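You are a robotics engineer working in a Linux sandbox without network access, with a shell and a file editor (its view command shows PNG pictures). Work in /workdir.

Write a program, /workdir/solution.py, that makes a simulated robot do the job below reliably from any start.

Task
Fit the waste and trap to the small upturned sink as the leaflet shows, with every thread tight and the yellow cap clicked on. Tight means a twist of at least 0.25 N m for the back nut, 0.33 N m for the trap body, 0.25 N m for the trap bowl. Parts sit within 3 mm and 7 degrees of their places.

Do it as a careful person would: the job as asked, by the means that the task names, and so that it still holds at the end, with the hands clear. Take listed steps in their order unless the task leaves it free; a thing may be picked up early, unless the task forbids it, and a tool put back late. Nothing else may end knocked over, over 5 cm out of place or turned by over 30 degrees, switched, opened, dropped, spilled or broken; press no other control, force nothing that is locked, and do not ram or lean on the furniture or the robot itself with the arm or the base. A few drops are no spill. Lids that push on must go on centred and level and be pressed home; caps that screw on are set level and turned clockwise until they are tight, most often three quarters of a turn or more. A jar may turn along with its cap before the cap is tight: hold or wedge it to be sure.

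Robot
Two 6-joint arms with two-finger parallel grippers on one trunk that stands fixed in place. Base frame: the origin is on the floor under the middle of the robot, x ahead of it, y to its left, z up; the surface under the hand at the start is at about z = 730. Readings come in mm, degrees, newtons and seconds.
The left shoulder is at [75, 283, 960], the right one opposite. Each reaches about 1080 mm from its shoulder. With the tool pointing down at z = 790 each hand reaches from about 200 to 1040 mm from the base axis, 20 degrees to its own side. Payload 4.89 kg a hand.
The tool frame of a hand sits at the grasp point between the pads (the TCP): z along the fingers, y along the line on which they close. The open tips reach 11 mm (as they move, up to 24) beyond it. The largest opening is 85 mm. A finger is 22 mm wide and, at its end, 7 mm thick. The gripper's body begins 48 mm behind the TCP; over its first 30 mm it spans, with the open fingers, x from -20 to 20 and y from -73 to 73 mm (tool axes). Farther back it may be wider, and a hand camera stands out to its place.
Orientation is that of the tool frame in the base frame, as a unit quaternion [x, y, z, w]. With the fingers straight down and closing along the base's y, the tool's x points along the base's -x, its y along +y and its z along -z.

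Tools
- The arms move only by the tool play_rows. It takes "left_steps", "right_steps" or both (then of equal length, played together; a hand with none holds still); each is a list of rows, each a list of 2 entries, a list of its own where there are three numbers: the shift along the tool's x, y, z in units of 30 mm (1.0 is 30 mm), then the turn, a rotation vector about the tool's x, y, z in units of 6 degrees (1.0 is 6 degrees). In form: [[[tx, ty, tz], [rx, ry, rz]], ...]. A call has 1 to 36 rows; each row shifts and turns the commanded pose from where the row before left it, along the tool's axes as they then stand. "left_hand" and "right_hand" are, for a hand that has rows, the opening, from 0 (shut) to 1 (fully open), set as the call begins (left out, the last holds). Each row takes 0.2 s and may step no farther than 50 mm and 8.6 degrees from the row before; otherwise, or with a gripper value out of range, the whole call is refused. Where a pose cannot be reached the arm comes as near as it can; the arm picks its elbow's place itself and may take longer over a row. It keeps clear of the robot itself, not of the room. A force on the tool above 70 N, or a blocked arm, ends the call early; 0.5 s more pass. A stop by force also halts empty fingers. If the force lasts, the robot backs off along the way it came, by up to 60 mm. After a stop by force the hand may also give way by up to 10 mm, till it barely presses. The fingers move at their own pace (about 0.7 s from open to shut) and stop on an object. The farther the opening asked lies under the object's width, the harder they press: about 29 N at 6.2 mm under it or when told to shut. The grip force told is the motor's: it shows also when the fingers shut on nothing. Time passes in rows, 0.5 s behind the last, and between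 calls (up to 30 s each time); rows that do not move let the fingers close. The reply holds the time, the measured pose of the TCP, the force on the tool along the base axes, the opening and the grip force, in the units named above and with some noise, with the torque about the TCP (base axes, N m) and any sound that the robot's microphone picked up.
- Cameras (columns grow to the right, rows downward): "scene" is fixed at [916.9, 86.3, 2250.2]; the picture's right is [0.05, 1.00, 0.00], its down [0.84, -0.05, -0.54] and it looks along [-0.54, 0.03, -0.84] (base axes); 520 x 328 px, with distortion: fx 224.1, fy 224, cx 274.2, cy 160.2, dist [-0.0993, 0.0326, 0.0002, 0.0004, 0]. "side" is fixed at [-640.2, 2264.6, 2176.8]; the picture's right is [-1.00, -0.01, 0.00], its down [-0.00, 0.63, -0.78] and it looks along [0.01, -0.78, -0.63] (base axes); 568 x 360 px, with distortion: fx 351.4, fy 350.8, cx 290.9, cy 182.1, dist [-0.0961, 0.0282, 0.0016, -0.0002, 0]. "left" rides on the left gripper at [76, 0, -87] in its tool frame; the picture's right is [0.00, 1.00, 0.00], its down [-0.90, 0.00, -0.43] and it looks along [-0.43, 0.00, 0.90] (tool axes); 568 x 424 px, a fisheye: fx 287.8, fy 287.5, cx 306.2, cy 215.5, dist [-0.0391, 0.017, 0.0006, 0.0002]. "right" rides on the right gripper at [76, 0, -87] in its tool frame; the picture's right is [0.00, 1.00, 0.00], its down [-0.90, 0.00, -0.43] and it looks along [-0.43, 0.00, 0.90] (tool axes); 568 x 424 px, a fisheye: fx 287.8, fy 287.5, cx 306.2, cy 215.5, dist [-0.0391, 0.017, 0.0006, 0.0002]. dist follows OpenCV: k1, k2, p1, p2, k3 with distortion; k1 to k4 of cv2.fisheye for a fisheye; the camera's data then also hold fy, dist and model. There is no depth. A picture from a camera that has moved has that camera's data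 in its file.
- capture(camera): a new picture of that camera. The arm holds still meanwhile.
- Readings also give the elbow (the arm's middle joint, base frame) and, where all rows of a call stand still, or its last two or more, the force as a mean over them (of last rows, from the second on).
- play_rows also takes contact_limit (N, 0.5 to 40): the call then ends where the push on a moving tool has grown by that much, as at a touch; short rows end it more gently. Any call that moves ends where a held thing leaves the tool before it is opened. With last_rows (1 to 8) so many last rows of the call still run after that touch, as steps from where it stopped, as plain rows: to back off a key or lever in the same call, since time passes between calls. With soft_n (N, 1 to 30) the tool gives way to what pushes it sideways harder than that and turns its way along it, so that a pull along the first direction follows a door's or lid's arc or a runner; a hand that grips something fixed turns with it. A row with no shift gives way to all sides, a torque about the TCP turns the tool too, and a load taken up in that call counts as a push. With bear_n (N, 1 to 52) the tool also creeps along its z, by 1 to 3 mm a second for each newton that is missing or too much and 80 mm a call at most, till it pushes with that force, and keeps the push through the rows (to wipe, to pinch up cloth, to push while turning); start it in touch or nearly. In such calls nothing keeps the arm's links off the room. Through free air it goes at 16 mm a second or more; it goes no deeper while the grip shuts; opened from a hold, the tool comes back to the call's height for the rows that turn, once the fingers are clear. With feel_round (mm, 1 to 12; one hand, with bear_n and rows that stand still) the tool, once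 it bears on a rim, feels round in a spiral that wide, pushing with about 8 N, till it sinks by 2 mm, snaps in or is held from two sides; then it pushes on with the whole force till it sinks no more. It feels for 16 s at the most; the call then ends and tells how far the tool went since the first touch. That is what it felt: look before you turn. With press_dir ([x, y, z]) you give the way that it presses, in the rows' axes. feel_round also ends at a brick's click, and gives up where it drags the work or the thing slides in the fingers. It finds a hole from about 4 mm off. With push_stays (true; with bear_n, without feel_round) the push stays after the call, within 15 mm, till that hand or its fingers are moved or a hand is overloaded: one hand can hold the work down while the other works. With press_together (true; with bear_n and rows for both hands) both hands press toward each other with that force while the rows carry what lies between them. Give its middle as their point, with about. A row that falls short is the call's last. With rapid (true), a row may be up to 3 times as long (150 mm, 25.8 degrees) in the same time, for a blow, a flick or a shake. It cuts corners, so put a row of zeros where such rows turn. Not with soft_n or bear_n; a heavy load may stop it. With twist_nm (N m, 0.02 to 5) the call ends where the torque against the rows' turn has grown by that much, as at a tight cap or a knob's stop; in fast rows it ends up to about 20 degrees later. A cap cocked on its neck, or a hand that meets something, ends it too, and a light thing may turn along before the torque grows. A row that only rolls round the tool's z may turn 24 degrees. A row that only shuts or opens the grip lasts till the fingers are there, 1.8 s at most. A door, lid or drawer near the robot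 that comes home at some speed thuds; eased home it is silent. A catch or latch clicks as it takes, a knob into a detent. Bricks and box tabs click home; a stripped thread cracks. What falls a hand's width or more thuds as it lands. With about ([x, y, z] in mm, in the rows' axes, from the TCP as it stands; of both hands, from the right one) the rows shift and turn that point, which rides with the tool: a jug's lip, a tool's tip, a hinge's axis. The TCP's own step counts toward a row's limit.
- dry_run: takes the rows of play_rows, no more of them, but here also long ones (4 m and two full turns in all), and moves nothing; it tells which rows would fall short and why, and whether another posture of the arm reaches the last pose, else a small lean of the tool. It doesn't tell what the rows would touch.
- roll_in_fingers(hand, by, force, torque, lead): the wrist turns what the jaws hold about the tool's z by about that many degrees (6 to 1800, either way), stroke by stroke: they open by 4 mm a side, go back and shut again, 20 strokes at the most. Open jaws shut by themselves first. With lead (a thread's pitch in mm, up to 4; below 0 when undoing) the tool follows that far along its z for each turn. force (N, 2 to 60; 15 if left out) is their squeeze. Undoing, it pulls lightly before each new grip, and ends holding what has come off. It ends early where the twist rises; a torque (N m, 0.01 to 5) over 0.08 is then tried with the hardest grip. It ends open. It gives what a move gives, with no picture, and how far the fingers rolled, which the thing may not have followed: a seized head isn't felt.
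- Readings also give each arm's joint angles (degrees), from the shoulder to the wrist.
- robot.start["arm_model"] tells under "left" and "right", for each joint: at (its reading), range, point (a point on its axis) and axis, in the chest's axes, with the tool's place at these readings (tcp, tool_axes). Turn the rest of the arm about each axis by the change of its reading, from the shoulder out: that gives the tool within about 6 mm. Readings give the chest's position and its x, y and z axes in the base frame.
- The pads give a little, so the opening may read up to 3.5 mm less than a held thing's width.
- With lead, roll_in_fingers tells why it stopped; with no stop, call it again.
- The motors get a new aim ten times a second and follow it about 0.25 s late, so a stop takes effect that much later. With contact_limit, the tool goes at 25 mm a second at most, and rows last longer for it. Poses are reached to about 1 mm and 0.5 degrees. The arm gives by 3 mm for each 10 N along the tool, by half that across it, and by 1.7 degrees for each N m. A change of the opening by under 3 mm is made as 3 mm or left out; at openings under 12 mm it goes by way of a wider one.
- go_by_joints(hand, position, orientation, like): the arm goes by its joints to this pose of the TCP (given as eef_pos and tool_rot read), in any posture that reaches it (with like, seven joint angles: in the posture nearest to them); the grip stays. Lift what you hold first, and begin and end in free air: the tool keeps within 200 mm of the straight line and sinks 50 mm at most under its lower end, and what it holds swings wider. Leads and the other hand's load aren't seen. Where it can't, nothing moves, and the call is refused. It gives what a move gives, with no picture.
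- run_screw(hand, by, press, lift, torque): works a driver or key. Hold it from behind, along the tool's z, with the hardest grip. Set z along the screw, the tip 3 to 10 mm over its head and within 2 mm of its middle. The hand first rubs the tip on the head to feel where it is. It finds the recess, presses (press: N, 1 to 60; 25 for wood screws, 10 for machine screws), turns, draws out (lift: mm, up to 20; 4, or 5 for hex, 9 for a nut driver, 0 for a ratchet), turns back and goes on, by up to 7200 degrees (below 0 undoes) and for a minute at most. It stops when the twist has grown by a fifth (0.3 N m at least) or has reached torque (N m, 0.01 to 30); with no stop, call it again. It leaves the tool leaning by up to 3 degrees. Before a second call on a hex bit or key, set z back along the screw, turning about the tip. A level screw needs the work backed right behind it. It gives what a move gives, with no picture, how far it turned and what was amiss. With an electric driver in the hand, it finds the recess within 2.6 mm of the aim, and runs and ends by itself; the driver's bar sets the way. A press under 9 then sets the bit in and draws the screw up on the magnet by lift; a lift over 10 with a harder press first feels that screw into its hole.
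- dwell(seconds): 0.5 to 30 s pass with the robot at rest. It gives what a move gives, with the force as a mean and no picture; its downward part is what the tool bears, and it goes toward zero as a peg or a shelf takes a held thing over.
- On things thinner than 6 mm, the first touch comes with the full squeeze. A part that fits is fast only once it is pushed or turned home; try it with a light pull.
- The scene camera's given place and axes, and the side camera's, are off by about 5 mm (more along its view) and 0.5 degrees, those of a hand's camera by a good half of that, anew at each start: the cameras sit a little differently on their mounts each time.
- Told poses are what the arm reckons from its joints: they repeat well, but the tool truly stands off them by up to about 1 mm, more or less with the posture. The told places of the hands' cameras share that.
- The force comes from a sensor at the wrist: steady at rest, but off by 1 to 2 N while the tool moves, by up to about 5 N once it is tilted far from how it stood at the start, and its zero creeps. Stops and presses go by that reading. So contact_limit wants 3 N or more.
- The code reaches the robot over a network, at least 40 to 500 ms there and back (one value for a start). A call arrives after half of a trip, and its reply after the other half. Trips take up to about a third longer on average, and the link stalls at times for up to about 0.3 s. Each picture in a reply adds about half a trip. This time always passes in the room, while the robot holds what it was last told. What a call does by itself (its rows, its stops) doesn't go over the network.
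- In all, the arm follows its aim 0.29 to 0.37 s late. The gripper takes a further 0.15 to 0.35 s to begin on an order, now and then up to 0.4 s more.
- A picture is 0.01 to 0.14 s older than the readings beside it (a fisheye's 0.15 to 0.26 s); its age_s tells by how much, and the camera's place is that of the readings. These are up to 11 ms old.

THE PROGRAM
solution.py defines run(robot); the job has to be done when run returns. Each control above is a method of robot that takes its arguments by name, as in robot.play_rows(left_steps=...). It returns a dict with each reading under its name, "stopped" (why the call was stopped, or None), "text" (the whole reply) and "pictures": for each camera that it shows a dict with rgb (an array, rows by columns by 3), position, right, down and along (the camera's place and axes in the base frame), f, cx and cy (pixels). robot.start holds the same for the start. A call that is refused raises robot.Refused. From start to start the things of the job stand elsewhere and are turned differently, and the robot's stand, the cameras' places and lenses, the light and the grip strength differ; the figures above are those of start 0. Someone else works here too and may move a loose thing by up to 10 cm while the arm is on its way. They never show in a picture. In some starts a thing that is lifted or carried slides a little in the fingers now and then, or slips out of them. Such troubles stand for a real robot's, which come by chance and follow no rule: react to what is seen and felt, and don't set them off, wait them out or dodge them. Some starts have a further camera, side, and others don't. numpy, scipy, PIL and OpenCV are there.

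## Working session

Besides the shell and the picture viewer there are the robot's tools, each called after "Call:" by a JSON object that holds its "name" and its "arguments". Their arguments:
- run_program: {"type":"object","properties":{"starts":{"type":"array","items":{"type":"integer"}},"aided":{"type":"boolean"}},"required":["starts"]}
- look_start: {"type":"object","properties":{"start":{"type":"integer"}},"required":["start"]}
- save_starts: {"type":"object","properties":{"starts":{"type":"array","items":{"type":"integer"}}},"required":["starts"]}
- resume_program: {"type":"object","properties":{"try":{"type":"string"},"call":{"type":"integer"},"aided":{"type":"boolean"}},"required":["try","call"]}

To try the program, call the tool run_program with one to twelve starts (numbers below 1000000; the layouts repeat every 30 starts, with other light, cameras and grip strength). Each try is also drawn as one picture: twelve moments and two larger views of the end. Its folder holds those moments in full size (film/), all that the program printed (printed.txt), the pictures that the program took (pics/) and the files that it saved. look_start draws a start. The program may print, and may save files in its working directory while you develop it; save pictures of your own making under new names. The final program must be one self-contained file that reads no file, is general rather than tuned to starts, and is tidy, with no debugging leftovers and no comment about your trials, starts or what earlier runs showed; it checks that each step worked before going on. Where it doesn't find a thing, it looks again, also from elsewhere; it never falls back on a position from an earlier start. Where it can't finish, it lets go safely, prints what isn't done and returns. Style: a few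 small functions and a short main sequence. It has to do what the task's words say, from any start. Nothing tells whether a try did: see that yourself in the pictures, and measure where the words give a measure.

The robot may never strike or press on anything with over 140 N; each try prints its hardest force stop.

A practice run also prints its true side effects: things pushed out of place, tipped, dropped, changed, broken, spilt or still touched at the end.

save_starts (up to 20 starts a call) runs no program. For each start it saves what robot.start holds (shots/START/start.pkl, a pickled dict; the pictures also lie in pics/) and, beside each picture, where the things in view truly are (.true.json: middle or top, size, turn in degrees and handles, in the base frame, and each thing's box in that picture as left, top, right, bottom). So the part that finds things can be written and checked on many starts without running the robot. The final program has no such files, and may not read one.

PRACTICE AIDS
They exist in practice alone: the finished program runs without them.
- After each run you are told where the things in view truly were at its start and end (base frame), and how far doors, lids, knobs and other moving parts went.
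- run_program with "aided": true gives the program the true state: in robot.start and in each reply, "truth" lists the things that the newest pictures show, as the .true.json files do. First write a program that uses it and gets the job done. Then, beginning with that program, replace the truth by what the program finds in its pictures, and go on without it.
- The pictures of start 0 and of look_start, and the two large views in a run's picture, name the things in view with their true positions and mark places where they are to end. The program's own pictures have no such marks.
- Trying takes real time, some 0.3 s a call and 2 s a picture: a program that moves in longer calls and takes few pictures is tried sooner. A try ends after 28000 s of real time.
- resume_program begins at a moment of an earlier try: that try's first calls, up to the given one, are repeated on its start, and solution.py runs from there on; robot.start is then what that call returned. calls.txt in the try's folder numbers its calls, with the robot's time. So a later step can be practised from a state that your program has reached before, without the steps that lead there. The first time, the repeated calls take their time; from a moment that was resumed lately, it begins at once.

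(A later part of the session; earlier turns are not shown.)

```bash
cd /workdir; wc -l src/*.py; cat src/a_pose.py src/b_shape.py src/d_arm.py
```

```text
   88 src/a_pose.py
  171 src/b_shape.py
  264 src/c_view.py
  134 src/d_arm.py
  162 src/e_bench.py
  148 src/f_find.py
  165 src/g_hold.py
  281 src/h_work.py
 1413 total
"""Fit the waste and the bottle trap to the upturned sink, in the order of the leaflet.

Lengths are in mm and angles in degrees. A pose is a 4 x 4 matrix in the base frame.
"""
import math
from contextlib import suppress
from dataclasses import dataclass, replace
from functools import lru_cache
from itertools import product

import cv2
import numpy as np
from numpy.linalg import inv, norm
from scipy.spatial.transform import Rotation

X, Y, Z = np.eye(3)
DOWN = np.diag([-1.0, 1.0, -1.0, 1.0])


class Trouble(Exception):
    """A step did not go as meant and has to be looked at afresh."""


# ---------------------------------------------------------------- poses

def shift(vector):
    pose = np.eye(4)
    pose[:3, 3] = vector
    return pose


def turn(axis, angle, about=np.zeros(3)):
    pose = np.eye(4)
    pose[:3, :3] = cv2.Rodrigues(np.radians(angle) * np.asarray(axis, float))[0]
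    pose[:3, 3] = about - pose[:3, :3] @ about
    return pose


def moved(pose, points):
    return points @ pose[:3, :3].T + pose[:3, 3]


def unit(vectors):
    return vectors / (norm(vectors, axis=-1, keepdims=True) + 1e-12)


def cross(a, b):
    return a[..., [1, 2, 0]] * b[..., [2, 0, 1]] - a[..., [2, 0, 1]] * b[..., [1, 2, 0]]


def rotation_vector(pose):
    return Rotation.from_matrix(pose[:3, :3]).as_rotvec(degrees=True)


def angle_between(a, b):
    return math.degrees(math.atan2(norm(cross(a, b)), a @ b))


def aligning(a, b, about=np.zeros(3)):
    """The shortest turn that takes the direction a to b."""
    axis = cross(a, b)
    return turn(unit(axis) if norm(axis) > 1e-9 else X, angle_between(a, b), about)


def heading(pose):
    """The turn about the vertical that is left once the pose is stood upright."""
    level = aligning(pose[:3, 2], Z) @ pose
    return math.degrees(math.atan2(level[1, 0], level[0, 0]))


def wrapped(angle):
    return (angle + 180) % 360 - 180


def hand_down(point, yaw):
    return shift(point) @ turn(Z, yaw) @ DOWN


def raised(pose, rise):
    return shift(Z * rise) @ pose


def tilt_of(pose):
    return angle_between(pose[:3, 2], Z)


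def ranked(entries):
    return sorted(entries, key=lambda entry: -entry[0])


# ---------------------------------------------------------------- shapes

def pipe(bottom, top, outer, inner=0.0, x=0.0, y=0.0):
    """An upright pipe; a pipe is its two ends and its two radii."""
    return [x, y, bottom, x, y, top, outer, inner]


def branch(start, end, z, outer, inner=0.0):
    return [start, 0, z, end, 0, z, outer, inner]


class Shape:
    """A union of pipes in its own frame. Those of the filling take up room but show no edges."""

    def __init__(self, *pipes, filling=(), spacing=3.0):
        self.drawn = len(pipes)
        pipes = np.array([*pipes, *filling], float)
        self.base, self.outer, self.inner = pipes[:, :3], pipes[:, 6], pipes[:, 7]
        self.length = norm(pipes[:, 3:6] - self.base, axis=1)
        self.axis = unit(pipes[:, 3:6] - self.base)
        self.spacing = spacing
        rims, skin, core = [], [], []
        for k, length, outer, inner in zip(range(self.drawn), self.length, self.outer, self.inner):
            rims += [self.circle(k, at, radius, spacing) for at in (0, length) for radius in (outer, inner) if radius]
            skin += [self.circle(k, at, outer, 5)[0] for at in np.linspace(0, length, 2 + int(length / 5))]
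            middle = max((outer + inner) / 2, outer - 5)
            count = 1 + int(length / 12)
            core += [self.circle(k, (at + 0.5) * length / count, middle, 4 * spacing)[0] for at in range(count)]
        self.rims, self.tangents = (np.vstack(column) for column in zip(*rims))
        self.skin, self.core = np.vstack(skin), np.vstack(core)
        self.radius = norm(self.skin, axis=1).max()
        ends, reach = pipes[:, :6].reshape(-1, 2, 3), (self.outer[:, None] * (1 - abs(self.axis)))[:, None]
        self.box = (ends - reach).min((0, 1)), (ends + reach).max((0, 1))

    def circle(self, k, at, radius, spacing):
        angles = np.linspace(0, 2 * np.pi, 4 * max(2, round(radius * 1.6 / spacing)), endpoint=False)[:, None]
        spokes = np.cos(angles) * Y + np.sin(angles) * cross(self.axis[k], Y)
        return self.base[k] + at * self.axis[k] + radius * spokes, cross(self.axis[k], spokes)

    def distance(self, points):
        """How far each point lies outside the material."""
        offsets = points[:, None] - self.base
        along = (offsets * self.axis).sum(-1)
        radial = np.sqrt(np.maximum((offsets ** 2).sum(-1) - along ** 2, 0))
        across = np.maximum(radial - self.outer, np.where(self.inner > 0, self.inner - radial, -np.inf))
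        beyond = np.maximum(-along, along - self.length)
        outside = np.hypot(np.maximum(across, 0), np.maximum(beyond, 0))
        return (outside + np.minimum(np.maximum(across, beyond), 0)).min(1)

    def hides(self, points, eye, skin=0.3):
        """Whether material lies between each point and the eye."""
        rays = eye - points
        along = points @ self.axis.T - (self.base * self.axis).sum(1)
        rate = rays @ self.axis.T + 1e-9
        ends = (skin - along) / rate, (self.length - skin - along) / rate
        enter, leave = np.maximum(np.minimum(*ends), 0), np.minimum(np.maximum(*ends), 1)
        a = (rays ** 2).sum(1)[:, None] - rate ** 2 + 1e-6
        b = (points * rays).sum(1)[:, None] - rays @ self.base.T - along * rate
        c = ((points[:, None] - self.base) ** 2).sum(-1) - along ** 2
        first, nearest, last = (c + t * (2 * b + t * a) for t in (enter, np.clip(-b / a, enter, leave), leave))
        in_wall = (self.inner == 0) | (np.maximum(first, last) > (self.inner + skin) ** 2)
        return ((enter < leave) & (nearest < (self.outer - skin) ** 2) & in_wall).any(1)

    def outline(self, eye):
        """Points on the edges that an eye sees, and the edges' directions."""
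        points, tangents = [self.rims], [self.tangents]
        for base, axis, length, outer in zip(self.base[:self.drawn], self.axis, self.length, self.outer):
            toward = eye - base - (eye - base) @ axis * axis
            cosine = outer / norm(toward)
            if cosine < 1:
                count = max(1, round(length / self.spacing))
                line = base + np.outer((np.arange(count) + 0.5) * length / count, axis) + outer * cosine * unit(toward)
                side = outer * math.sqrt(1 - cosine ** 2) * unit(cross(axis, toward))
                points += [line + side, line - side]
                tangents.append(np.tile(axis, (2 * count, 1)))
        points, tangents = np.vstack(points), np.vstack(tangents)
        seen = ~self.hides(points, eye)
        return points[seen], tangents[seen]


@dataclass(eq=False)
class Part:
    """A thing on the bench. Its origin is the middle of its axis; a branch that matters points along x."""
    name: str
    shape: Shape
    colour: tuple = (0, 0, 0)  # logarithms: brightness, red over green, blue over green
    rests: tuple = (0,)  # the tilts in which it can lie
    reversible: bool = False
    seat: float = 0  # its height, when fitted, over the top of the sink's tail
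    entry: float = 0  # how far over its seat it is set down
    tips: float = 0  # how far up its axis the fingertips go
    shut: float = 0  # the opening that holds it
    rubber: bool = False
    soft: bool = False  # whether the grip squashes it
    lead: float = 0  # how far it is set down short of its turn, since a thread will take it round
    torque: float = 0  # the twist that its thread is given, N m
    press: float = 0  # the opening with which the fingertips press it home
    pose: np.ndarray = None
    turned: float = 0  # how far it has been screwed on
    fast: bool = False  # whether it has been felt to be tight, or heard to click

    @property
    def round(self):
        return not self.shape.base[:, 0].any()

    def across(self, z):
        """Its outer diameter near a height on its axis."""
        radii = norm(self.shape.skin[:, :2], axis=1)
        return 2 * radii[(abs(self.shape.skin[:, 2] - z) < 7.5) & (radii < self.shape.outer[0] + 0.1)].max()


def kit():
    """The parts in the leaflet's order."""
    washer = Part("lower washer", Shape(pipe(-2.5, 2.5, 28.8, 20.2)), (-1.65, 0, 0), reversible=True,
                  seat=-62.5, entry=2.5, tips=-4.5, shut=54, rubber=True, press=43)
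    body = Shape(pipe(-33, 19.3, 27.6, 20.6), pipe(18.5, 33.7, 22.6, 19.6), branch(21, 62.8, 1, 16, 12.8),
                 branch(-22, -57, -4, 7.75), pipe(-4, 31, 7.75, 4.3, x=-57), pipe(10, 19, 10.5, x=-57),
                 filling=[pipe(-20, 20, 22, 19), pipe(-22, -14, 22, 12)])
    return [
        washer,
        Part("overflow collar", Shape(pipe(-11, 11, 26.8, 20.6), branch(22, 57.8, 0, 8.9, 6)), (-0.75, -0.02, 0.03),
             (0, 90), True, seat=-48.6, tips=-5, shut=46, lead=2, press=43),
        replace(washer, name="upper washer", seat=-35, entry=0),
        Part("back nut", Shape(pipe(-7, 7, 27.8, 20.6)), (-1.1, -0.45, -0.3), (0, 90), True,
             seat=-25.3, entry=7.5, tips=-3, shut=45, torque=0.42),
        Part("tail seal", Shape(pipe(3, 5.5, 19.6, 11.5), pipe(-5.5, 3.5, 14.3, 11.5), spacing=2), (-1.1, 1.05, -0.2),
             (0, 35, 180), seat=-1.5, entry=3, tips=-1.5, shut=20, rubber=True, soft=True, press=28),
        Part("trap body", body, (0.05, 0, 0), (0, 90, 180), seat=21, entry=7.5, tips=3, shut=40, lead=14, torque=0.5),
        Part("dip tube", Shape(pipe(-35, 35, 13.6, 11.8)), (-0.7, 0.04, -0.04), (0, 90), True,
             seat=43, tips=17, shut=15, press=20),
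        Part("trap seal", Shape(pipe(-2.5, 2.5, 28.9, 23.5)), (-0.75, -0.48, 0.55), reversible=True,
             seat=42, entry=41, tips=-9.8, rubber=True, soft=True, press=49),
        Part("trap bowl", Shape(pipe(-24, 23.5, 27.6, 23), filling=[pipe(20, 24, 24.5)]), (0.1, 0, 0), (0, 90, 180),
             seat=69, entry=6, tips=1.5, shut=42, torque=0.42),
        Part("yellow cap", Shape(pipe(-9, 8.8, 10.7, 8), filling=[pipe(6, 9.3, 9)], spacing=1.5), (-0.7, 0.27, -1.3),
             (0, 90, 180), seat=48, entry=1, tips=-3, shut=10)]


def fingertip(width):
    """How far the fingertips reach beyond the TCP at an opening."""
    return math.sqrt(57.1 ** 2 - (width / 2 - 4.9) ** 2) - 32.7


def hand_blocks(width):
    """The gripper as blocks, each given by its eight corners in the tool frame; the last three are out of sight."""
    half, tip = width / 2, fingertip(width)
    finger = [(11, (half, half + 7, tip), (half, half + 7, tip - 38)),
              (8, (half + 7, half + 13, tip - 6), (half + 7, half + 13, tip - 38)),
              (19.5, (half, half + 31, tip - 40), (half - 2, half + 31, tip - 55)),
              (14, (half + 17, half + 31, tip - 50), (52, 70, -88)),
              (19.5, (half - 2, half + 12, tip - 48), (6, 22, -80))]
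    blocks = [[[x, side * y, z] for *ys, z in ends for y in ys for x in (-reach, reach)]
              for reach, *ends in finger for side in (-1, 1)]
    for xs, reach, zs in (((-20, 20), 42, (-48, -100)), ((-38, 38), 38, (-97, -200)),
                          ((-55, -30), 16, (-82, -122)), ((62, 98), 15, (-80, -115))):
        blocks.append([[x, y, z] for z in zs for y in (-reach, reach) for x in xs])
    return np.array(blocks, float)


@lru_cache(None)
def hand_points(width):
    """Points all through the gripper, the closer together the nearer its tips."""
    points = []
    for corners in hand_blocks(width).reshape(-1, 2, 2, 2, 3):
        spacing = 5.5 - min(corners[..., 2].max(), 0) / 4.5
        sides = (norm(np.diff(corners, axis=k), axis=-1).max() for k in range(3))
        shares = (np.linspace([1, 0], [0, 1], 1 + math.ceil(side / spacing)) for side in sides)
        points.append(np.einsum("ai,bj,ck,ijkx->abcx", *shares, corners).reshape(-1, 3))
    return np.vstack(points)


# ---------------------------------------------------------------- arms

def line(start, goal, stride=45.0, roll_near=0):
    """Poses along the straight line, a row apart, with the roll about the fingers taken nearest to a given one."""
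    change = inv(start) @ goal
    lean, way = rotation_vector(aligning(Z, change[:3, 2])), (goal - start)[:3, 3]
    roll = roll_near + wrapped(heading(change) - roll_near)
    count = max(1, math.ceil(max(norm(way) / stride, (norm(lean) + abs(roll)) / 8.2)))
    return [shift(way * k / count) @ start @ turn(lean, k / count) @ turn(Z, roll * k / count) for k in range(1, count + 1)]


class Arm:
    """One arm: its readings, its kinematics and its moves."""

    def __init__(self, robot, side):
        self.robot, self.side = robot, side
        self.outward = 1 if side == "left" else -1
        self.model = {key: np.array(value) for key, value in robot.start["arm_model"][side].items()}
        self.chest = shift(robot.start["chest position"])
        self.wrist_sense = round(self.model["axis"][6] @ self.model["tool_axes"][2])
        self.mount, self.bias = np.eye(4), np.zeros(3)
        self.load = self.held = self.taken = None  # the part in the hand, the TCP in its frame, and where it was taken
        self.heard = ""
        self.read(robot.start)
        self.aim = self.pose

    def read(self, reply):
        self.pose = shift(reply[self.side + "_eef_pos"] - self.bias)
        self.pose[:3, :3] = Rotation.from_quat(reply[self.side + "_tool_rot"]).as_matrix()
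        self.force, self.torque = np.array(reply[self.side + "_ft_force"]), np.array(reply[self.side + "_ft_torque"])
        self.width = reply[self.side + "_grip_width"]
        self.joints = np.array(reply[self.side + "_joint angles"])
        self.heard += "".join(row for row in reply["text"].splitlines() if "heard" in row)
        if self.load:
            self.load.pose = self.pose @ inv(self.held)

    def chain(self, joints):
        """The tool's pose, and a point on each joint with its axis, at these joint angles."""
        link, points, axes = self.chest, [], []
        for point, axis, change in zip(self.model["point"], self.model["axis"], joints - self.model["at"]):
            points.append(moved(link, point))
            axes.append(link[:3, :3] @ axis)
            link = link @ turn(axis, change, point)
        tool = shift(self.model["tcp"])
        tool[:3, :3] = self.model["tool_axes"].T
        return link @ tool, np.array(points), np.array(axes)

    def solve(self, goal, margin=1.0):
        """The joint angles that reach a pose with a margin to the arm's limits, or None."""
        joints = self.model["at"].copy()
        for _ in range(40):
            tool, points, axes = self.chain(joints)
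            spin = np.radians(rotation_vector(goal @ inv(tool)))
            error = np.r_[(goal[:3, 3] - tool[:3, 3]) / 300, spin]
            if norm(error) < 2e-3:
                joints[6] = wrapped(joints[6])
                low, high = self.model["range"][:6].T
                inside = np.all((joints[:6] >= np.minimum(low + 4, 0)) & (joints[:6] <= np.maximum(high - 4, 0)))
                off_shoulder = norm((points[6] - points[0])[:2]) > 222 + 10 * margin
                bent = 16 + 16 * margin < joints[3] < 158.5 - 2.5 * margin
                return joints if inside and off_shoulder and bent and abs(joints[6]) < 174 - 6 * margin else None
            jacobian = np.hstack([cross(axes, tool[:3, 3] - points) / 300, axes]).T
            step = np.degrees(np.linalg.solve(jacobian.T @ jacobian + 1e-3 * np.eye(7), jacobian.T @ error))
            step[:6] /= max(1, abs(step[:6]).max() / 20)
            joints += step
        return None

    def winding(self, joints):
        """How far the wrist can still turn clockwise."""
        return 168 - self.wrist_sense * joints[6]

    def rows(self, poses):
        steps = [inv(before) @ after for before, after in zip([self.aim] + poses, poses)]
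        return {self.side + "_steps": np.round([[step[:3, 3] / 30, rotation_vector(step) / 6] for step in steps], 5).tolist()}

    def can_reach(self, goal):
        """Whether the robot, which also keeps clear of itself, would get down to a pose."""
        roll = self.winding(self.joints) - self.winding(self.solve(goal, 0))
        poses = line(self.aim, raised(goal, 50), roll_near=roll)[::-4][::-1] + [goal]
        return "last pose" not in self.robot.dry_run(**self.rows(poses))["text"]

    def follow(self, poses, opening=None, **options):
        """Go through poses, a row each, and tell whether a limit that was asked for ended the move."""
        for first in range(0, len(poses), 36):
            ends = poses[first:first + 36]
            call = self.rows(ends)
            if opening is not None and first == 0:
                call[self.side + "_hand"] = float(np.clip(opening / 85, 0, 1))
            try:
                reply = self.robot.play_rows(**call, **options)
            except self.robot.Refused as error:
                raise Trouble(str(error)) from error
            self.read(reply)
            stopped = reply["stopped"]
            self.aim = self.pose if stopped or "bear_n" in options else ends[-1]
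            if stopped and "asked" not in stopped and "feel_round" not in options and (self.load or "left the" not in stopped):
                raise Trouble(stopped)
            if stopped:
                return True
        return False

    def stay(self, opening=None, rows=1, **options):
        return self.follow([self.aim] * rows, opening, **options)

    def reach(self, poses, opening=None):
        """Follow poses through free air and come to rest at the last."""
        self.follow(poses + poses[-1:], opening)
        self.aim = self.pose
        if norm((self.pose - poses[-1])[:3, 3]) > 8 or norm(rotation_vector(inv(self.pose) @ poses[-1])) > 6:
            raise Trouble("the %s arm fell short" % self.side)

    def wrench(self):
        """Force and torque at rest, as the mean of a few readings."""
        readings = []
        for _ in range(3):
            self.stay()
            readings.append([self.force, self.torque])
        return np.mean(readings, 0)

    def touch(self, goal, force=4):
        """Go gently toward a pose and tell whether something was met."""
        return self.follow(line(self.aim, goal, 5), contact_limit=force)

    def twist(self, angle, stride=18, **options):
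        """Roll clockwise about the fingers, and tell whether a limit ended it."""
        count = math.ceil(abs(angle) / stride)
        return self.follow([self.aim @ turn(Z, angle * k / count) for k in range(1, count + 1)], **options)

    def look(self):
        picture = dict(self.robot.capture(camera=self.side)["pictures"][self.side])
        picture["position"] = picture["position"] - self.bias
        return View(picture, self.pose, self.width, self.mount)
```

```bash
cd /workdir; cat src/e_bench.py src/g_hold.py
```

```text
# ---------------------------------------------------------------- the bench

TABLE, BOARD, STAND, BASIN = -152, -142, -133, -65  # heights from the top of the sink's tail
AHEAD = np.array([500, 0, 730.0 - TABLE])
SPOUT = -90  # the way in which the overflow spout and the trap's outlet point
SINK = Shape(pipe(BASIN - 0.5, 0, 19.4, 15.5), spacing=2, filling=[
    pipe(BOARD, -140, 125), pipe(BOARD, -110, 112), pipe(-110, -80, 105), pipe(-80, -70, 98), pipe(-70, BASIN - 0.5, 88, 15.5)])
STANDS = Shape(pipe(BOARD, -128, 19, x=100, y=-270), *(
    pipe(BOARD, top, radius, x=x, y=y) for x, y, boss in ((-100, 185, 19), (-100, 270, 19), (100, -185, 22.5))
    for top, radius in ((STAND, 26), (STAND + 4, boss))))


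class Bench:
    """The arms and what stands before them, as far as it is known. Places are reckoned from the top of the sink's tail."""

    def __init__(self, robot):
        self.arms = [Arm(robot, "left"), Arm(robot, "right")]
        self.parts = kit()
        self.collar, self.body, self.tube, self.trap_seal, self.cap = (self.parts[k] for k in (1, 5, 6, 7, 9))
        self.sink = Part("sink", SINK, (-1.15, 0.28, -1.25), pose=shift(AHEAD))
        self.stands = Part("stands", STANDS, pose=shift(AHEAD))
        self.tried = []  # the hand's poses in the grips taken so far

    @property
    def origin(self):
        return self.stands.pose[:3, 3]

    def level(self, points):
        """The height of the table, the board or the basin under points."""
        offsets = abs(points - self.origin)
        on_basin = norm((points - self.sink.pose[:3, 3])[..., :2], axis=-1) < 88
        return self.origin[2] + np.select([on_basin, (offsets[..., 0] < 150) & (offsets[..., 1] < 320)], [BASIN, BOARD], TABLE)

    def on_stand(self, pose, within):
        return norm((STANDS.base + self.origin - pose[:3, 3])[:, :2], axis=1).min() < within

    def others(self, part, point=None, within=np.inf):
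        """The sink and the other parts whose poses are known."""
        known = [other for other in self.parts if other is not part and other.pose is not None]
        return [self.sink] + [other for other in known if point is None or norm(other.pose[:3, 3] - point) < within]

    def room_gap(self, points, part=None):
        """How near points come to the wall and to the leaflet's sloping stand, whose foot must be beyond a part on the table."""
        x, y, z = (points - self.origin).T
        foot = max(183, moved(part.pose, part.shape.skin)[:, 0].max() - self.origin[0] + 20 if part else 0)
        leaflet = np.max([0.89 * (foot - x) + 0.454 * (z - TABLE), abs(y) - 310, z - 113], axis=0)
        return min(leaflet.min(), y.min() + 625)

    def gap(self, points, skip=None):
        """How near points come to anything. Heights are known best, so a gap over the table counts threefold."""
        x, y, z = (points - self.origin).T
        board = np.max([abs(x) - 150, abs(y) - 320, 3 * (z - BOARD)], axis=0)
        gap = min(3 * (z.min() - TABLE), board.min(), self.room_gap(points, skip))
        for thing in self.others(skip) + [self.stands]:
            inside = moved(inv(thing.pose), points)
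            inside = inside[np.all((inside > thing.shape.box[0] - gap) & (inside < thing.shape.box[1] + gap), axis=1)]
            gap = thing.shape.distance(inside).min(initial=gap)
        return gap

    def arm_gap(self, tool):
        """How near the working arm's links come to the room with the tool at a pose; none is left out of reach."""
        joints = self.arm.solve(tool)
        if joints is None:
            return -np.inf
        points = self.arm.chain(joints)[1][3:]
        return self.room_gap(np.vstack([points, (points[1:] + points[:-1]) / 2])) - 65

    def seat(self, part):
        """The pose that a part has when it is fitted: the body in line with the collar, the cap on the body's spigot."""
        guide = {self.body: self.collar, self.cap: self.body}.get(part)
        yaw = heading(guide.pose) if guide and guide.pose is not None else SPOUT
        return self.sink.pose @ turn(Z, yaw) @ shift([-57 * (part is self.cap), 0, part.seat])

    def work(self):
        """The sink and what it carries."""
        return [self.sink] + [part for part in self.parts if self.carries(part)]

    def slide(self, things, way):
        for thing in things:
            thing.pose = shift(way * (1, 1, 0)) @ thing.pose

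    def misfit(self, part):
        """How far a part is off its seat: sideways, upward, in tilt and in its turn."""
        off = inv(self.seat(part)) @ part.pose
        return norm(off[:2, 3]), off[2, 3], tilt_of(off), 0 if part.round else heading(off)

    def carries(self, part):
        """Whether the part sits on the work, home or not."""
        if part.pose is None:
            return False
        aside, above, tilt, _ = self.misfit(part)
        return aside < 8 and -6 < above < part.entry + 50 and tilt < 40


# ---------------------------------------------------------------- moving about

def routes(arm, goal, winding):
    """Paths to a pose at which the wrist has this winding: ever higher, straight or by way of an upright hand."""
    now = arm.winding(arm.joints)
    for height in min(arm.aim[2, 3], goal[2, 3]) + np.arange(0, 480, 20):
        first, last = (raised(pose, max(height - pose[2, 3], 0)) for pose in (arm.aim, goal))
        yield first, line(first, last, roll_near=now - winding), last
        middle = (first + last)[:3, 3] / 2
        middle = hand_down(0.7 * middle + 0.3 * np.array([500, 283 * arm.outward, middle[2]]), 0)
        yield first, line(first, middle, roll_near=now - 168) + line(middle, last, roll_near=168 - winding), last


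def go(bench, goal, opening=None):
    """Take the working hand to a pose, over whatever is in its way and within its reach."""
    arm = bench.arm
    joints = arm.solve(goal, 0)
    if joints is None:
        raise Trouble("a pose is out of the %s arm's reach" % arm.side)
    points = np.vstack([hand_points(round(width)) for width in (arm.width, opening or arm.width)])
    if arm.load:
        points = np.vstack([points, moved(inv(arm.held), arm.load.shape.skin)])
    clear = []
    for first, across, last in routes(arm, goal, arm.winding(joints)):
        if len(clear) < 8 and all(bench.gap(moved(pose, points), arm.load) > 12 for pose in [first] + across):
            clear.append((sum(arm.solve(pose, 0) is None for pose in across), line(arm.aim, first) + across + line(last, goal)))
            if clear[-1][0] == 0:
                break
    if not clear:
        raise Trouble("there is no way for the %s arm" % arm.side)
    arm.reach(min(clear, key=lambda entry: entry[0])[1], opening)


def park(bench, arm):
    goal = hand_down(bench.origin + (-100, 330 * arm.outward, 240), 0)
    bench.arm = arm
    if norm((arm.pose - goal)[:3, 3]) > 20:
        go(bench, goal)


def employ(bench, arm):
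    """Give the work to one arm, and send the other out of its way."""
    if arm is not bench.arm:
        park(bench, bench.arm)
        bench.arm = arm


def arms_for(bench, point):
    """The arms, first the one on the side of a point; over the sink, first the one at work."""
    aside = (point - bench.sink.pose[:3, 3])[:2]
    return sorted(bench.arms, key=lambda arm: -arm.outward * aside[1] if norm(aside) > 90 else arm is not bench.arm)


def views_round(bench, point, offset=(-60, 0, 95), yaws=(-110, 0, 110), lean=0):
    """Pictures of a point from several sides. It lies at the offset from the TCP, or as near it as room and reach allow."""
    views = []
    for yaw in sorted(yaws, reverse=heading(bench.arm.pose @ DOWN) > 0):
        pose = shift(point) @ turn(Z, yaw) @ turn(Y, -lean) @ DOWN
        goals = (raised(pose, rise) @ shift(-X * ahead - offset) for rise in range(0, 160, 15) for ahead in (0, 45, -45, 90))
        goal = next((goal for goal in goals if bench.gap(moved(goal, hand_points(85))) > 15 and bench.arm_gap(goal) > 5), None)
        if goal is not None:
            with suppress(Trouble):
                go(bench, goal, 85)
            views.append(bench.arm.look())
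    return views


# ---------------------------------------------------------------- choosing a grip

@dataclass
class Grip:
    tool: np.ndarray  # the TCP in the frame of the part
    width: float
    opening: float
    rest: np.ndarray = None  # how the part is turned when it is set down from this grip


def straight_grips(bench, part):
    """Grips along the axis from above, with their costs."""
    width = part.across(part.tips)
    for spin, short, spare in product(range(0, 360, 15), (0, 1.5, 3), (15, 8)):
        askew = 0 if part.round else abs(math.sin(math.radians(spin)))
        if askew < 0.6:
            tool = hand_down(Z * (part.tips + short + fingertip(width)), spin)
            yield 4 * askew + short / 2, Grip(tool, width, width + spare)


def spins(part):
    """Turns about a part's axis; when it lies, one of them points straight up."""
    x, y, z = part.pose[2, :3]
    return np.arange(0, 360, 15) + (math.degrees(math.atan2(y, x)) if abs(z) < 0.8 else 0)


def slanted_grips(bench, part, depths=(22, 13, 7), pitches=(45, 35, 55)):
    """Grips on an end of the part with the hand at a slant to its axis, so that it can be tipped over; with costs.

    Held by its upper end, it can be stood up; held by its lower end, it can be laid on its side.
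    """
    heights = part.shape.skin[:, 2]
    ends = (0, 180) if part.reversible or tilt_of(part.pose) > 115 else (0,)
    for end, depth, pitch, spin, roll, spare in product(ends, depths, pitches, spins(part), (0, 180), (13, 8)):
        top = -heights.min() if end else heights.max()
        width, sine, cosine = part.across(-top if end else top), math.sin(math.radians(pitch)), math.cos(math.radians(pitch))
        tips = [-np.clip(width / 2 - 1.5 - 11 * cosine, 0, 11 * sine), 0, top - min(depth, np.ptp(heights) - 1.5) + 11 * sine]
        side = turn(X, end) @ turn(Z, spin)
        tool = side @ shift(tips) @ turn(Y, pitch) @ hand_down(Z * fingertip(width), roll)
        rest = turn(Y, -90 if pitch > 60 or end and not part.reversible else 0) @ inv(side)
        yield (depths[0] - depth) / 5 + abs(pitch - pitches[0]) / 10, Grip(tool, width, width + spare, rest)


def crosswise_grips(bench, part):
    """Grips across a lying part or on its two ends, with which it can be laid down where there is more room; with costs."""
    yield from slanted_grips(bench, part, (28, 22, 13), (90, 75, 105))
    length = np.ptp(part.shape.skin[:, 2])
    for spin, roll, spare in product(spins(part), (90, 270), (13, 8)):
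        tool = turn(Z, spin) @ turn(Y, 90) @ hand_down(Z * (fingertip(length) - 6), roll)
        yield 3, Grip(tool, length, length + spare, turn(Y, -90) @ turn(Z, -spin))


def wall_grips(bench, part):
    """Upright grips on the wall of a limp ring, with one finger inside it, which leave it round; with costs."""
    outer, inner = part.shape.outer[0], part.shape.inner[0]
    for spin, under, opening, roll in product(range(0, 360, 15), (7, 6, 5, 4, 1.3), (22, 17), (0, 180)):
        wall = part.pose @ turn(Z, spin) @ shift(Y * (outer + inner) / 2)
        tool = hand_down(wall[:3, 3] + Z * (fingertip(outer - inner) - under), heading(wall) + roll)
        yield 10 * abs(wall[2, 0]) + 1.5 * (7 - under), Grip(inv(part.pose) @ tool, outer - inner, opening)


def way_out(tool):
    """The steepest way in which the open fingers slide off what they hold."""
    return unit(Z - tool[2, 1] * tool[:3, 1])


def room_for(bench, part, pose, grip):
    """The least gap round the hand, on its way in, at a part that has this pose."""
    tool = pose @ grip.tool
    gap = bench.gap(moved(tool, hand_points(round(grip.width))), part)
    for back in (0, 15, 35) if gap > 0 else ():
        hand = moved(tool, hand_points(round(grip.opening))) + way_out(tool) * back
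        gap = min(gap, bench.gap(hand, part), part.shape.distance(moved(inv(pose), hand)).min() + 1)
    return min(gap, *(bench.arm_gap(shift(way_out(tool) * back) @ tool) for back in (0, 50))) if gap > 0 else gap


def roomiest(options, room, plenty, count=1):
    """The best of (cost, option) pairs by the room that they leave, up to plenty, less their cost."""
    rated = []
    for cost, option in sorted(options, key=lambda pair: pair[0]):
        if sum(score >= plenty - cost for score, _ in rated) >= count:
            break
        gap = room(option)
        if gap > 0.5:
            rated.append((min(gap, plenty) - cost, option))
    return [option for _, option in ranked(rated)[:count]]


def best_grips(bench, part, grips, count):
    """The grips that can be taken where the part lies, with an upright hand preferred."""
    def room(grip):
        shut = part.shape.distance(moved(grip.tool, hand_points(math.ceil(grip.width)))).min()
        return room_for(bench, part, part.pose, grip) if shut > -1.5 else shut

    options = []
    for cost, grip in grips:
        tool = part.pose @ grip.tool
        if tool[2, 2] < -0.45 and abs(tool[2, 1]) < 0.6:
            repeats = sum(norm((tool - other)[:3, 3]) < 12 and norm((tool - other)[:3, :3]) < 0.3 for other in bench.tried)
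            options.append((cost + 2 * repeats + 5 * abs(tool[2, 1]) + 3 * tool[2, 2] + 0.3 * tool[0, 0], grip))
    return roomiest(options, room, 7, count)


def winding_cost(arm, tool):
    """Less for a pose from which the wrist can turn farther clockwise."""
    joints = arm.solve(tool)
    return 0 if joints is None else -arm.winding(joints) / 30


def seat_goals(bench, part, grip):
    """The poses in which an upright hand may set the part on the work, with their costs.

    A ring that is held by its wall swings toward that side as it drops, so that side is set in a little, and away from the branches.
    """
    entry = raised(bench.seat(part), part.entry)
    for yaw in range(0, 360, 15) if part.round else [part.lead]:
        goal = entry @ turn(Z, yaw) @ shift(grip.tool[:3, 3] * (-0.08, -0.08, 0)) @ aligning(grip.tool[:3, 2], -Z)
        tool = goal @ grip.tool
        yield winding_cost(bench.arm, tool) if part.torque else 0.3 * tool[0, 0] + abs(tool - goal)[1, 3] / 5, goal


def free_spots(bench, part):
    """A few level spots, well apart, where there is room for a part and an upright hand; with their costs."""
    corners = [bench.origin + (x, y * bench.arm.outward, 0) for x, y in ((-130, 140), (130, 380))]
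    spots = lattice(np.min(corners, 0), np.max(corners, 0), 20).reshape(-1, 3)
    spots[:, 2] = bench.level(spots)
    rim = (part.shape.outer[0] + 8) * np.r_[np.eye(3)[:2], -np.eye(3)[:2]]
    chosen = []
    for score, spot in ranked((min(bench.gap(spot[None] + 25 * Z, part), 70) - norm(spot - part.pose[:3, 3]) / 15, spot)
                              for spot in spots if np.all(bench.level(spot + rim) == spot[2])):
        apart = all(norm(spot - other) > 45 for _, other in chosen)
        if len(chosen) < 7 and apart and bench.arm_gap(hand_down(spot + (-15, 0, 30), 0)) > 0:
            chosen.append((-score / 5, spot))
    return chosen


def table_goals(bench, part, grip):
    """Poses in which the part may be set down and then taken anew, with their costs."""
    rest = raised(grip.rest, -moved(grip.rest, part.shape.skin)[:, 2].min())
    slants = [other for _, other in slanted_grips(bench, part, (13,), (45,))]
    for (cost, spot), yaw in product(free_spots(bench, part) if rest[2, 3] < 37 else (), range(0, 360, 30)):
        goal = shift(spot) @ turn(Z, yaw) @ rest
        upright = (other for other in slants if (goal @ other.tool)[2, 2] < -0.69)
        if bench.gap(moved(raised(goal, 6), part.shape.skin), part) > 12 and (
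                abs(rest[2, 2]) > 0.9 or any(room_for(bench, part, goal, other) > 1 for other in upright)):
            yield cost + 2 * abs(rotation_vector(goal @ inv(part.pose))[2]) / 180, goal


def leaning_goals(bench, part, grip):
    """Poses from which a ring that is lifted off its stand comes to lean on it, with their costs."""
    for side in (-17, 17):
        goal = shift((part.pose @ grip.tool)[:3, 0] * side + 9 * Z) @ part.pose
        yield -min(bench.gap(moved(raised(goal, 20), part.shape.skin), part), 30), goal


def plan(bench, part, grips, goals):
    """A grip and a goal that both leave room for the hand, or None."""
    for grip in best_grips(bench, part, grips(bench, part), 6):
        if bench.arm.can_reach(part.pose @ grip.tool):
            for goal in roomiest(goals(bench, part, grip), lambda goal: room_for(bench, part, raised(goal, 4), grip), 7, 3):
                if bench.arm.can_reach(raised(goal, 4) @ grip.tool):
                    return grip, goal
    return None
```

```bash
cd /workdir; cat src/h_work.py
```

```text
# ---------------------------------------------------------------- handling

def straddle(bench, part, grip, check=True):
    """Put the open fingers round a part, after a last look that it is still there."""
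    arm, tool = bench.arm, part.pose @ grip.tool
    above = shift(way_out(tool) * 40) @ tool
    go(bench, above, grip.opening)
    if check and grade(part, part.pose, [arm.look()], bench.others(part, tool[:3, 3], 200)) < 0.12:
        raise Trouble("the %s is no longer there" % part.name)
    arm.reach(line(arm.aim, above))
    if arm.touch(tool, 6) or norm((arm.pose - tool)[:3, 3]) > 4:
        raise Trouble("the fingers did not get to the %s" % part.name)


def take_hold(bench, part, grip, check=True):
    """Close the fingers on a part. At a ring that lies flat, they first go right down to the surface."""
    arm = bench.arm
    straddle(bench, part, grip, check)
    if moved(part.pose, part.shape.skin)[:, 2].max() < bench.level(part.pose[:3, 3]) + 7:
        arm.stay(grip.width + 5, rows=3, bear_n=3)
    shut = part.shut if part.shut < grip.width else grip.width - 8
    arm.stay(shut)
    if not shut + 1 < arm.width < grip.width + 3:
        raise Trouble("the fingers missed the %s" % part.name)


def let_go(bench, opening):
    arm = bench.arm
    arm.load = None
    arm.stay(opening)
    arm.reach(line(arm.aim, shift(way_out(arm.aim) * 40) @ arm.aim, 20))


def pick_up(bench, part, grip):
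    arm = bench.arm
    take_hold(bench, part, grip)
    arm.load, arm.held, arm.taken = part, grip.tool, arm.pose
    part.turned, part.fast, arm.heard = 0, False, ""
    arm.reach(line(arm.aim, shift(way_out(arm.aim) * 25) @ arm.aim, 10))


def hover(bench, part, goal, rise):
    """Bring the held part so high over a pose, with a look at how it sits in the fingers: it may have slid."""
    arm = bench.arm
    go(bench, raised(goal, rise) @ arm.held)
    if not part.soft:
        views, others = [arm.look()], [bench.sink]
        firm, swung = (fit(part.shape, part.pose, views, (1.5, 0.1, 1.5, 0.2, swing, 2), (6, 4, 3, 2, 2), others, arm.pose)
                       for swing in (0.3, 3))
        pose = swung if grade(part, swung, views, others) > 1.1 * grade(part, firm, views, others) else firm
        arm.held = inv(pose) @ arm.pose
    arm.reach(line(arm.aim, raised(goal, rise) @ arm.held))


def set_down(bench, part, grip, goal):
    pick_up(bench, part, grip)
    hover(bench, part, goal, 15)
    bench.arm.touch(raised(goal, -2.5) @ bench.arm.held)
    let_go(bench, grip.opening)


def unseat(bench, part, grip, goal):
    """Ease a limp ring partly off its stand, so that a finger fits inside it. A full grip would bind it to the stand."""
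    straddle(bench, part, grip)
    bench.arm.stay(grip.width - 2.5)
    bench.arm.follow([raised(bench.arm.aim, (goal - part.pose)[2, 3]), goal @ grip.tool])
    part.pose = raised(goal, -7)
    let_go(bench, grip.opening)


def find_mouth(arm, tool, lever):
    """Ease a held ring onto a post that it meets with the TCP at a pose, and tell how far it had to be moved over.

    Where it bears on the post's rim, the torque tells on which side. The rim lies by the lever under the TCP.
    """
    over = np.zeros(3)
    for _ in range(6):
        arm.reach(line(arm.aim, shift(over + 2 * Z) @ tool, 5))
        free = arm.force[2]
        for depth in (1, 2.3, 3.6):
            if arm.force[2] - free < 3.5:
                arm.reach([shift(over - depth * Z) @ tool])
        if arm.force[2] - free < 1.3:
            break
        bearing = arm.wrench()
        arm.reach([shift(over + 3 * Z) @ tool])
        force, torque = bearing - arm.wrench()
        over = over + 0.8 * unit(cross(Z, torque + cross(Z * lever / 1000, force)))
    return over


def start_thread(arm, part):
    """Turn the held part till a light pull shows that its thread has taken.

    A thread ends three turns after it takes, so one that is late is lifted off and started again.
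    """
    start = arm.aim
    for _ in range(8):
        arm.stay(rows=3, bear_n=10)
        arm.twist(20, 5, bear_n=10)
        arm.stay(rows=2, bear_n=1)
        resting = arm.aim
        arm.follow([raised(resting, 3.5)] * 2)
        if (arm.pose - resting)[2, 3] < 1.3:
            arm.follow([resting])
            part.turned = 45
            return arm.twist(25, bear_n=8)
        arm.reach(line(arm.aim, raised(start, 5)))
        arm.touch(raised(start, -1), 6)
    raise Trouble("the thread of the %s did not take" % part.name)


def insert(bench, part, grip, goal):
    """Set a part on the work; start its thread, or click it on."""
    arm, centre = bench.arm, goal[:3, 3]
    work = np.vstack([moved(other.pose, other.shape.skin) for other in bench.others(part, centre, 130)])
    mouth = work[norm((work - centre)[:, :2], axis=1) < part.shape.outer[0] + 4, 2].max()
    rise = max(mouth - moved(goal, part.shape.skin)[:, 2].min(), 0)
    pick_up(bench, part, grip)
    hover(bench, part, goal, rise + 14)
    tool = goal @ arm.held
    if part.shape.inner[0] > 20 and not part.soft:
        tool = shift(find_mouth(arm, raised(tool, rise), tool[2, 3] + rise - mouth)) @ tool
    arm.touch(raised(tool, -2.5))
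    if (arm.pose - tool)[2, 3] > 3.5 and not part.rubber:
        arm.stay(rows=2, bear_n=8, feel_round=4)
    if part.torque:
        start_thread(arm, part)
        bench.slide([thing for thing in bench.work() if thing is not part], (part.pose - bench.seat(part))[:3, 3])
    if part is bench.cap:
        arm.stay(rows=4, bear_n=20)
        part.fast = "snap" in arm.heard
    if not part.rubber:
        arm.stay(rows=2, bear_n=1)
    let_go(bench, grip.opening)
    if part.rubber:
        part.pose = bench.seat(part)


def bring(bench, part):
    """Take a part to its seat, or first set it down so that it can be taken there."""
    ways = [(straight_grips, seat_goals, insert), (slanted_grips, table_goals, set_down), (crosswise_grips, table_goals, set_down)]
    if part is bench.trap_seal:
        ways = [(straight_grips, leaning_goals, unseat) if bench.on_stand(part.pose, 8) else (wall_grips, seat_goals, insert)]
    for arm in arms_for(bench, part.pose[:3, 3]):
        employ(bench, arm)
        for grips, goals, move in ways:
            chosen = plan(bench, part, grips, goals)
            if chosen:
                bench.tried.append(part.pose @ chosen[0].tool)
                return move(bench, part, *chosen)
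    raise Trouble("there is no room to take the %s" % part.name)


def stroke(arm, part, zero):
    """Turn the held part as far as the wrist goes: briskly, then in small steps near the end of its three turns."""
    brisk = min(arm.winding(arm.joints) - 2, 1040 - part.turned)
    if brisk > 0:
        part.turned = 1040 if arm.twist(brisk, bear_n=8, twist_nm=0.3) else part.turned + brisk
    strained = 0
    while part.turned >= 1040 and not part.fast and arm.winding(arm.joints) > 5:
        resisted = arm.torque[2] - zero > 0.12
        arm.twist(1.5 if strained else 2.5 if resisted else 5, bear_n=24 + 2 * strained if resisted else 8)
        strained += arm.torque[2] - zero > 0.3
        part.fast = arm.torque[2] - zero > part.torque or strained > 8


def screw(bench, part):
    """Run a started thread down, stroke by stroke, and tighten it."""
    arm, centre = bench.arm, bench.seat(part)[:2, 3]
    for _ in range(10):
        part.pose = shift([*centre, part.pose[2, 3]]) @ turn(Z, heading(part.pose))
        grips = [(cost + winding_cost(arm, part.pose @ grip.tool), grip) for cost, grip in straight_grips(bench, part) if cost < 0.1]
        grip = next(iter(best_grips(bench, part, grips, 1)), None)
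        if grip is None:
            raise Trouble("there is no room to turn the %s" % part.name)
        zero = arm.torque[2]
        take_hold(bench, part, grip, check=False)
        held = inv(arm.pose) @ part.pose
        stroke(arm, part, zero)
        arm.stay(rows=2, bear_n=1)
        part.pose = arm.pose @ held
        let_go(bench, grip.opening)
        centre = part.pose[:2, 3]
        if part.fast:
            return


def centre_ring(bench, part):
    """Scoop the low side of a cocked ring in against the neck, so that its high side can slip off the neck's rim."""
    arm, seat, low = bench.arm, bench.seat(part)[:3, 3], unit(part.pose[:3, 2] * (1, 1, 0))
    sag = max(seat[2] - 1 - moved(part.pose, part.shape.skin)[:, 2].min(), 0)
    scoops = []
    for aside in range(-60, 61, 10):
        side = moved(turn(Z, aside), low)
        hand = turn(cross(Z, side), 15) @ hand_down(np.zeros(3), wrapped(2 * math.degrees(math.atan2(side[1], side[0])) + 180) / 2)
        end = shift(seat + 28 * side - 2.5 * Z) @ hand @ shift((0, -34 * np.sign(hand[:3, 1] @ side), -fingertip(68)))
        scoops.append((abs(aside) / 30, (side, shift(8 * side - 1.8 * sag * Z) @ end, end)))
    for side, start, end in roomiest(scoops, lambda scoop: bench.gap(moved(scoop[1], hand_points(68)), part), 2):
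        go(bench, raised(start, 50), 68)
        arm.touch(start, 6)
        arm.reach(line(arm.aim, end, 2) + [end] + line(end, shift(3 * side + 10 * Z) @ end, 3) + [raised(end, 45)])


def press(bench, part):
    """Push a part home with the fingertips, one of them on its high side."""
    arm, seat = bench.arm, bench.seat(part)
    top = part.shape.skin[:, 2].max() + fingertip(part.press)
    grips = (Grip(hand_down(Z * top, spin), part.press, part.press) for spin in range(0, 360, 15))
    options = [(-20 * abs((seat @ grip.tool)[:3, 1] @ part.pose[:3, 2]) + (seat @ grip.tool)[0, 0], grip) for grip in grips]
    arm.heard = ""
    for grip in roomiest(options, lambda grip: bench.gap(moved(raised(seat, 4) @ grip.tool, hand_points(part.press)), part), 1):
        tool = seat @ grip.tool
        go(bench, raised(tool, (part.pose - seat)[2, 3] + 20), part.press)
        arm.touch(raised(tool, -2))
        arm.stay(rows=3, bear_n=6 if part.press else 25)
        arm.stay(rows=2, bear_n=1)
        arm.reach(line(arm.aim, raised(arm.aim, 15), 8))
    part.pose, part.fast = seat, "snap" in arm.heard


def is_home(bench, part):
    aside, above, tilt, askew = bench.misfit(part)
    return aside < 2.5 and abs(above) < 2.5 and tilt < 6 and abs(askew) < 6 and (part.fast or bool(part.press))


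def recover(bench, error):
    """Put back what the hand still holds, or guess where it fell; then open the hand and take it clear."""
    arm, part = bench.arm, bench.arm.load
    lost = part and "left the" in str(error)
    with suppress(Trouble):
        if part and not lost and not bench.carries(part):
            go(bench, raised(arm.taken, 20))
            arm.touch(arm.taken)
    with suppress(Trouble):
        let_go(bench, arm.width + 12)
    if lost and norm((part.pose - bench.seat(part))[:2, 3]) < 25:
        part.pose = raised(bench.seat(part), part.entry)
    elif lost:
        skin = moved(part.pose, part.shape.skin)
        part.pose = raised(part.pose, (bench.level(skin) - skin[:, 2]).max())


def install(bench, part):
    """Work on a part until the pictures show it home."""
    trouble = "the %s would not go home" % part.name
    for _ in range(16):
        try:
            locate(bench, part)
            if is_home(bench, part):
                return
            if not bench.carries(part) or abs(bench.misfit(part)[3]) > 5 and not part.torque:
                bring(bench, part)
            elif part.torque and part.fast:
                return print("The %s is tight, but not quite in its place." % part.name)
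            elif part.torque:
                screw(bench, part)
            elif part is bench.trap_seal and bench.misfit(part)[0] > 2:
                centre_ring(bench, part)
            else:
                press(bench, part)
        except Trouble as error:
            trouble = str(error)
            recover(bench, error)
    raise Trouble(trouble)


def run(robot):
    bench = Bench(robot)
    waiting = bench.parts[:8] + [bench.tube] + bench.parts[8:]  # the loose tube is checked again before the bowl hides it
    try:
        take_stock(bench)
        while waiting:
            install(bench, waiting[0])
            waiting.pop(0)
    except Trouble as error:
        print("Not fitted: %s (%s)." % (", ".join(dict.fromkeys(part.name for part in waiting)), error))
    with suppress(Trouble):
        park(bench, bench.arm)
```

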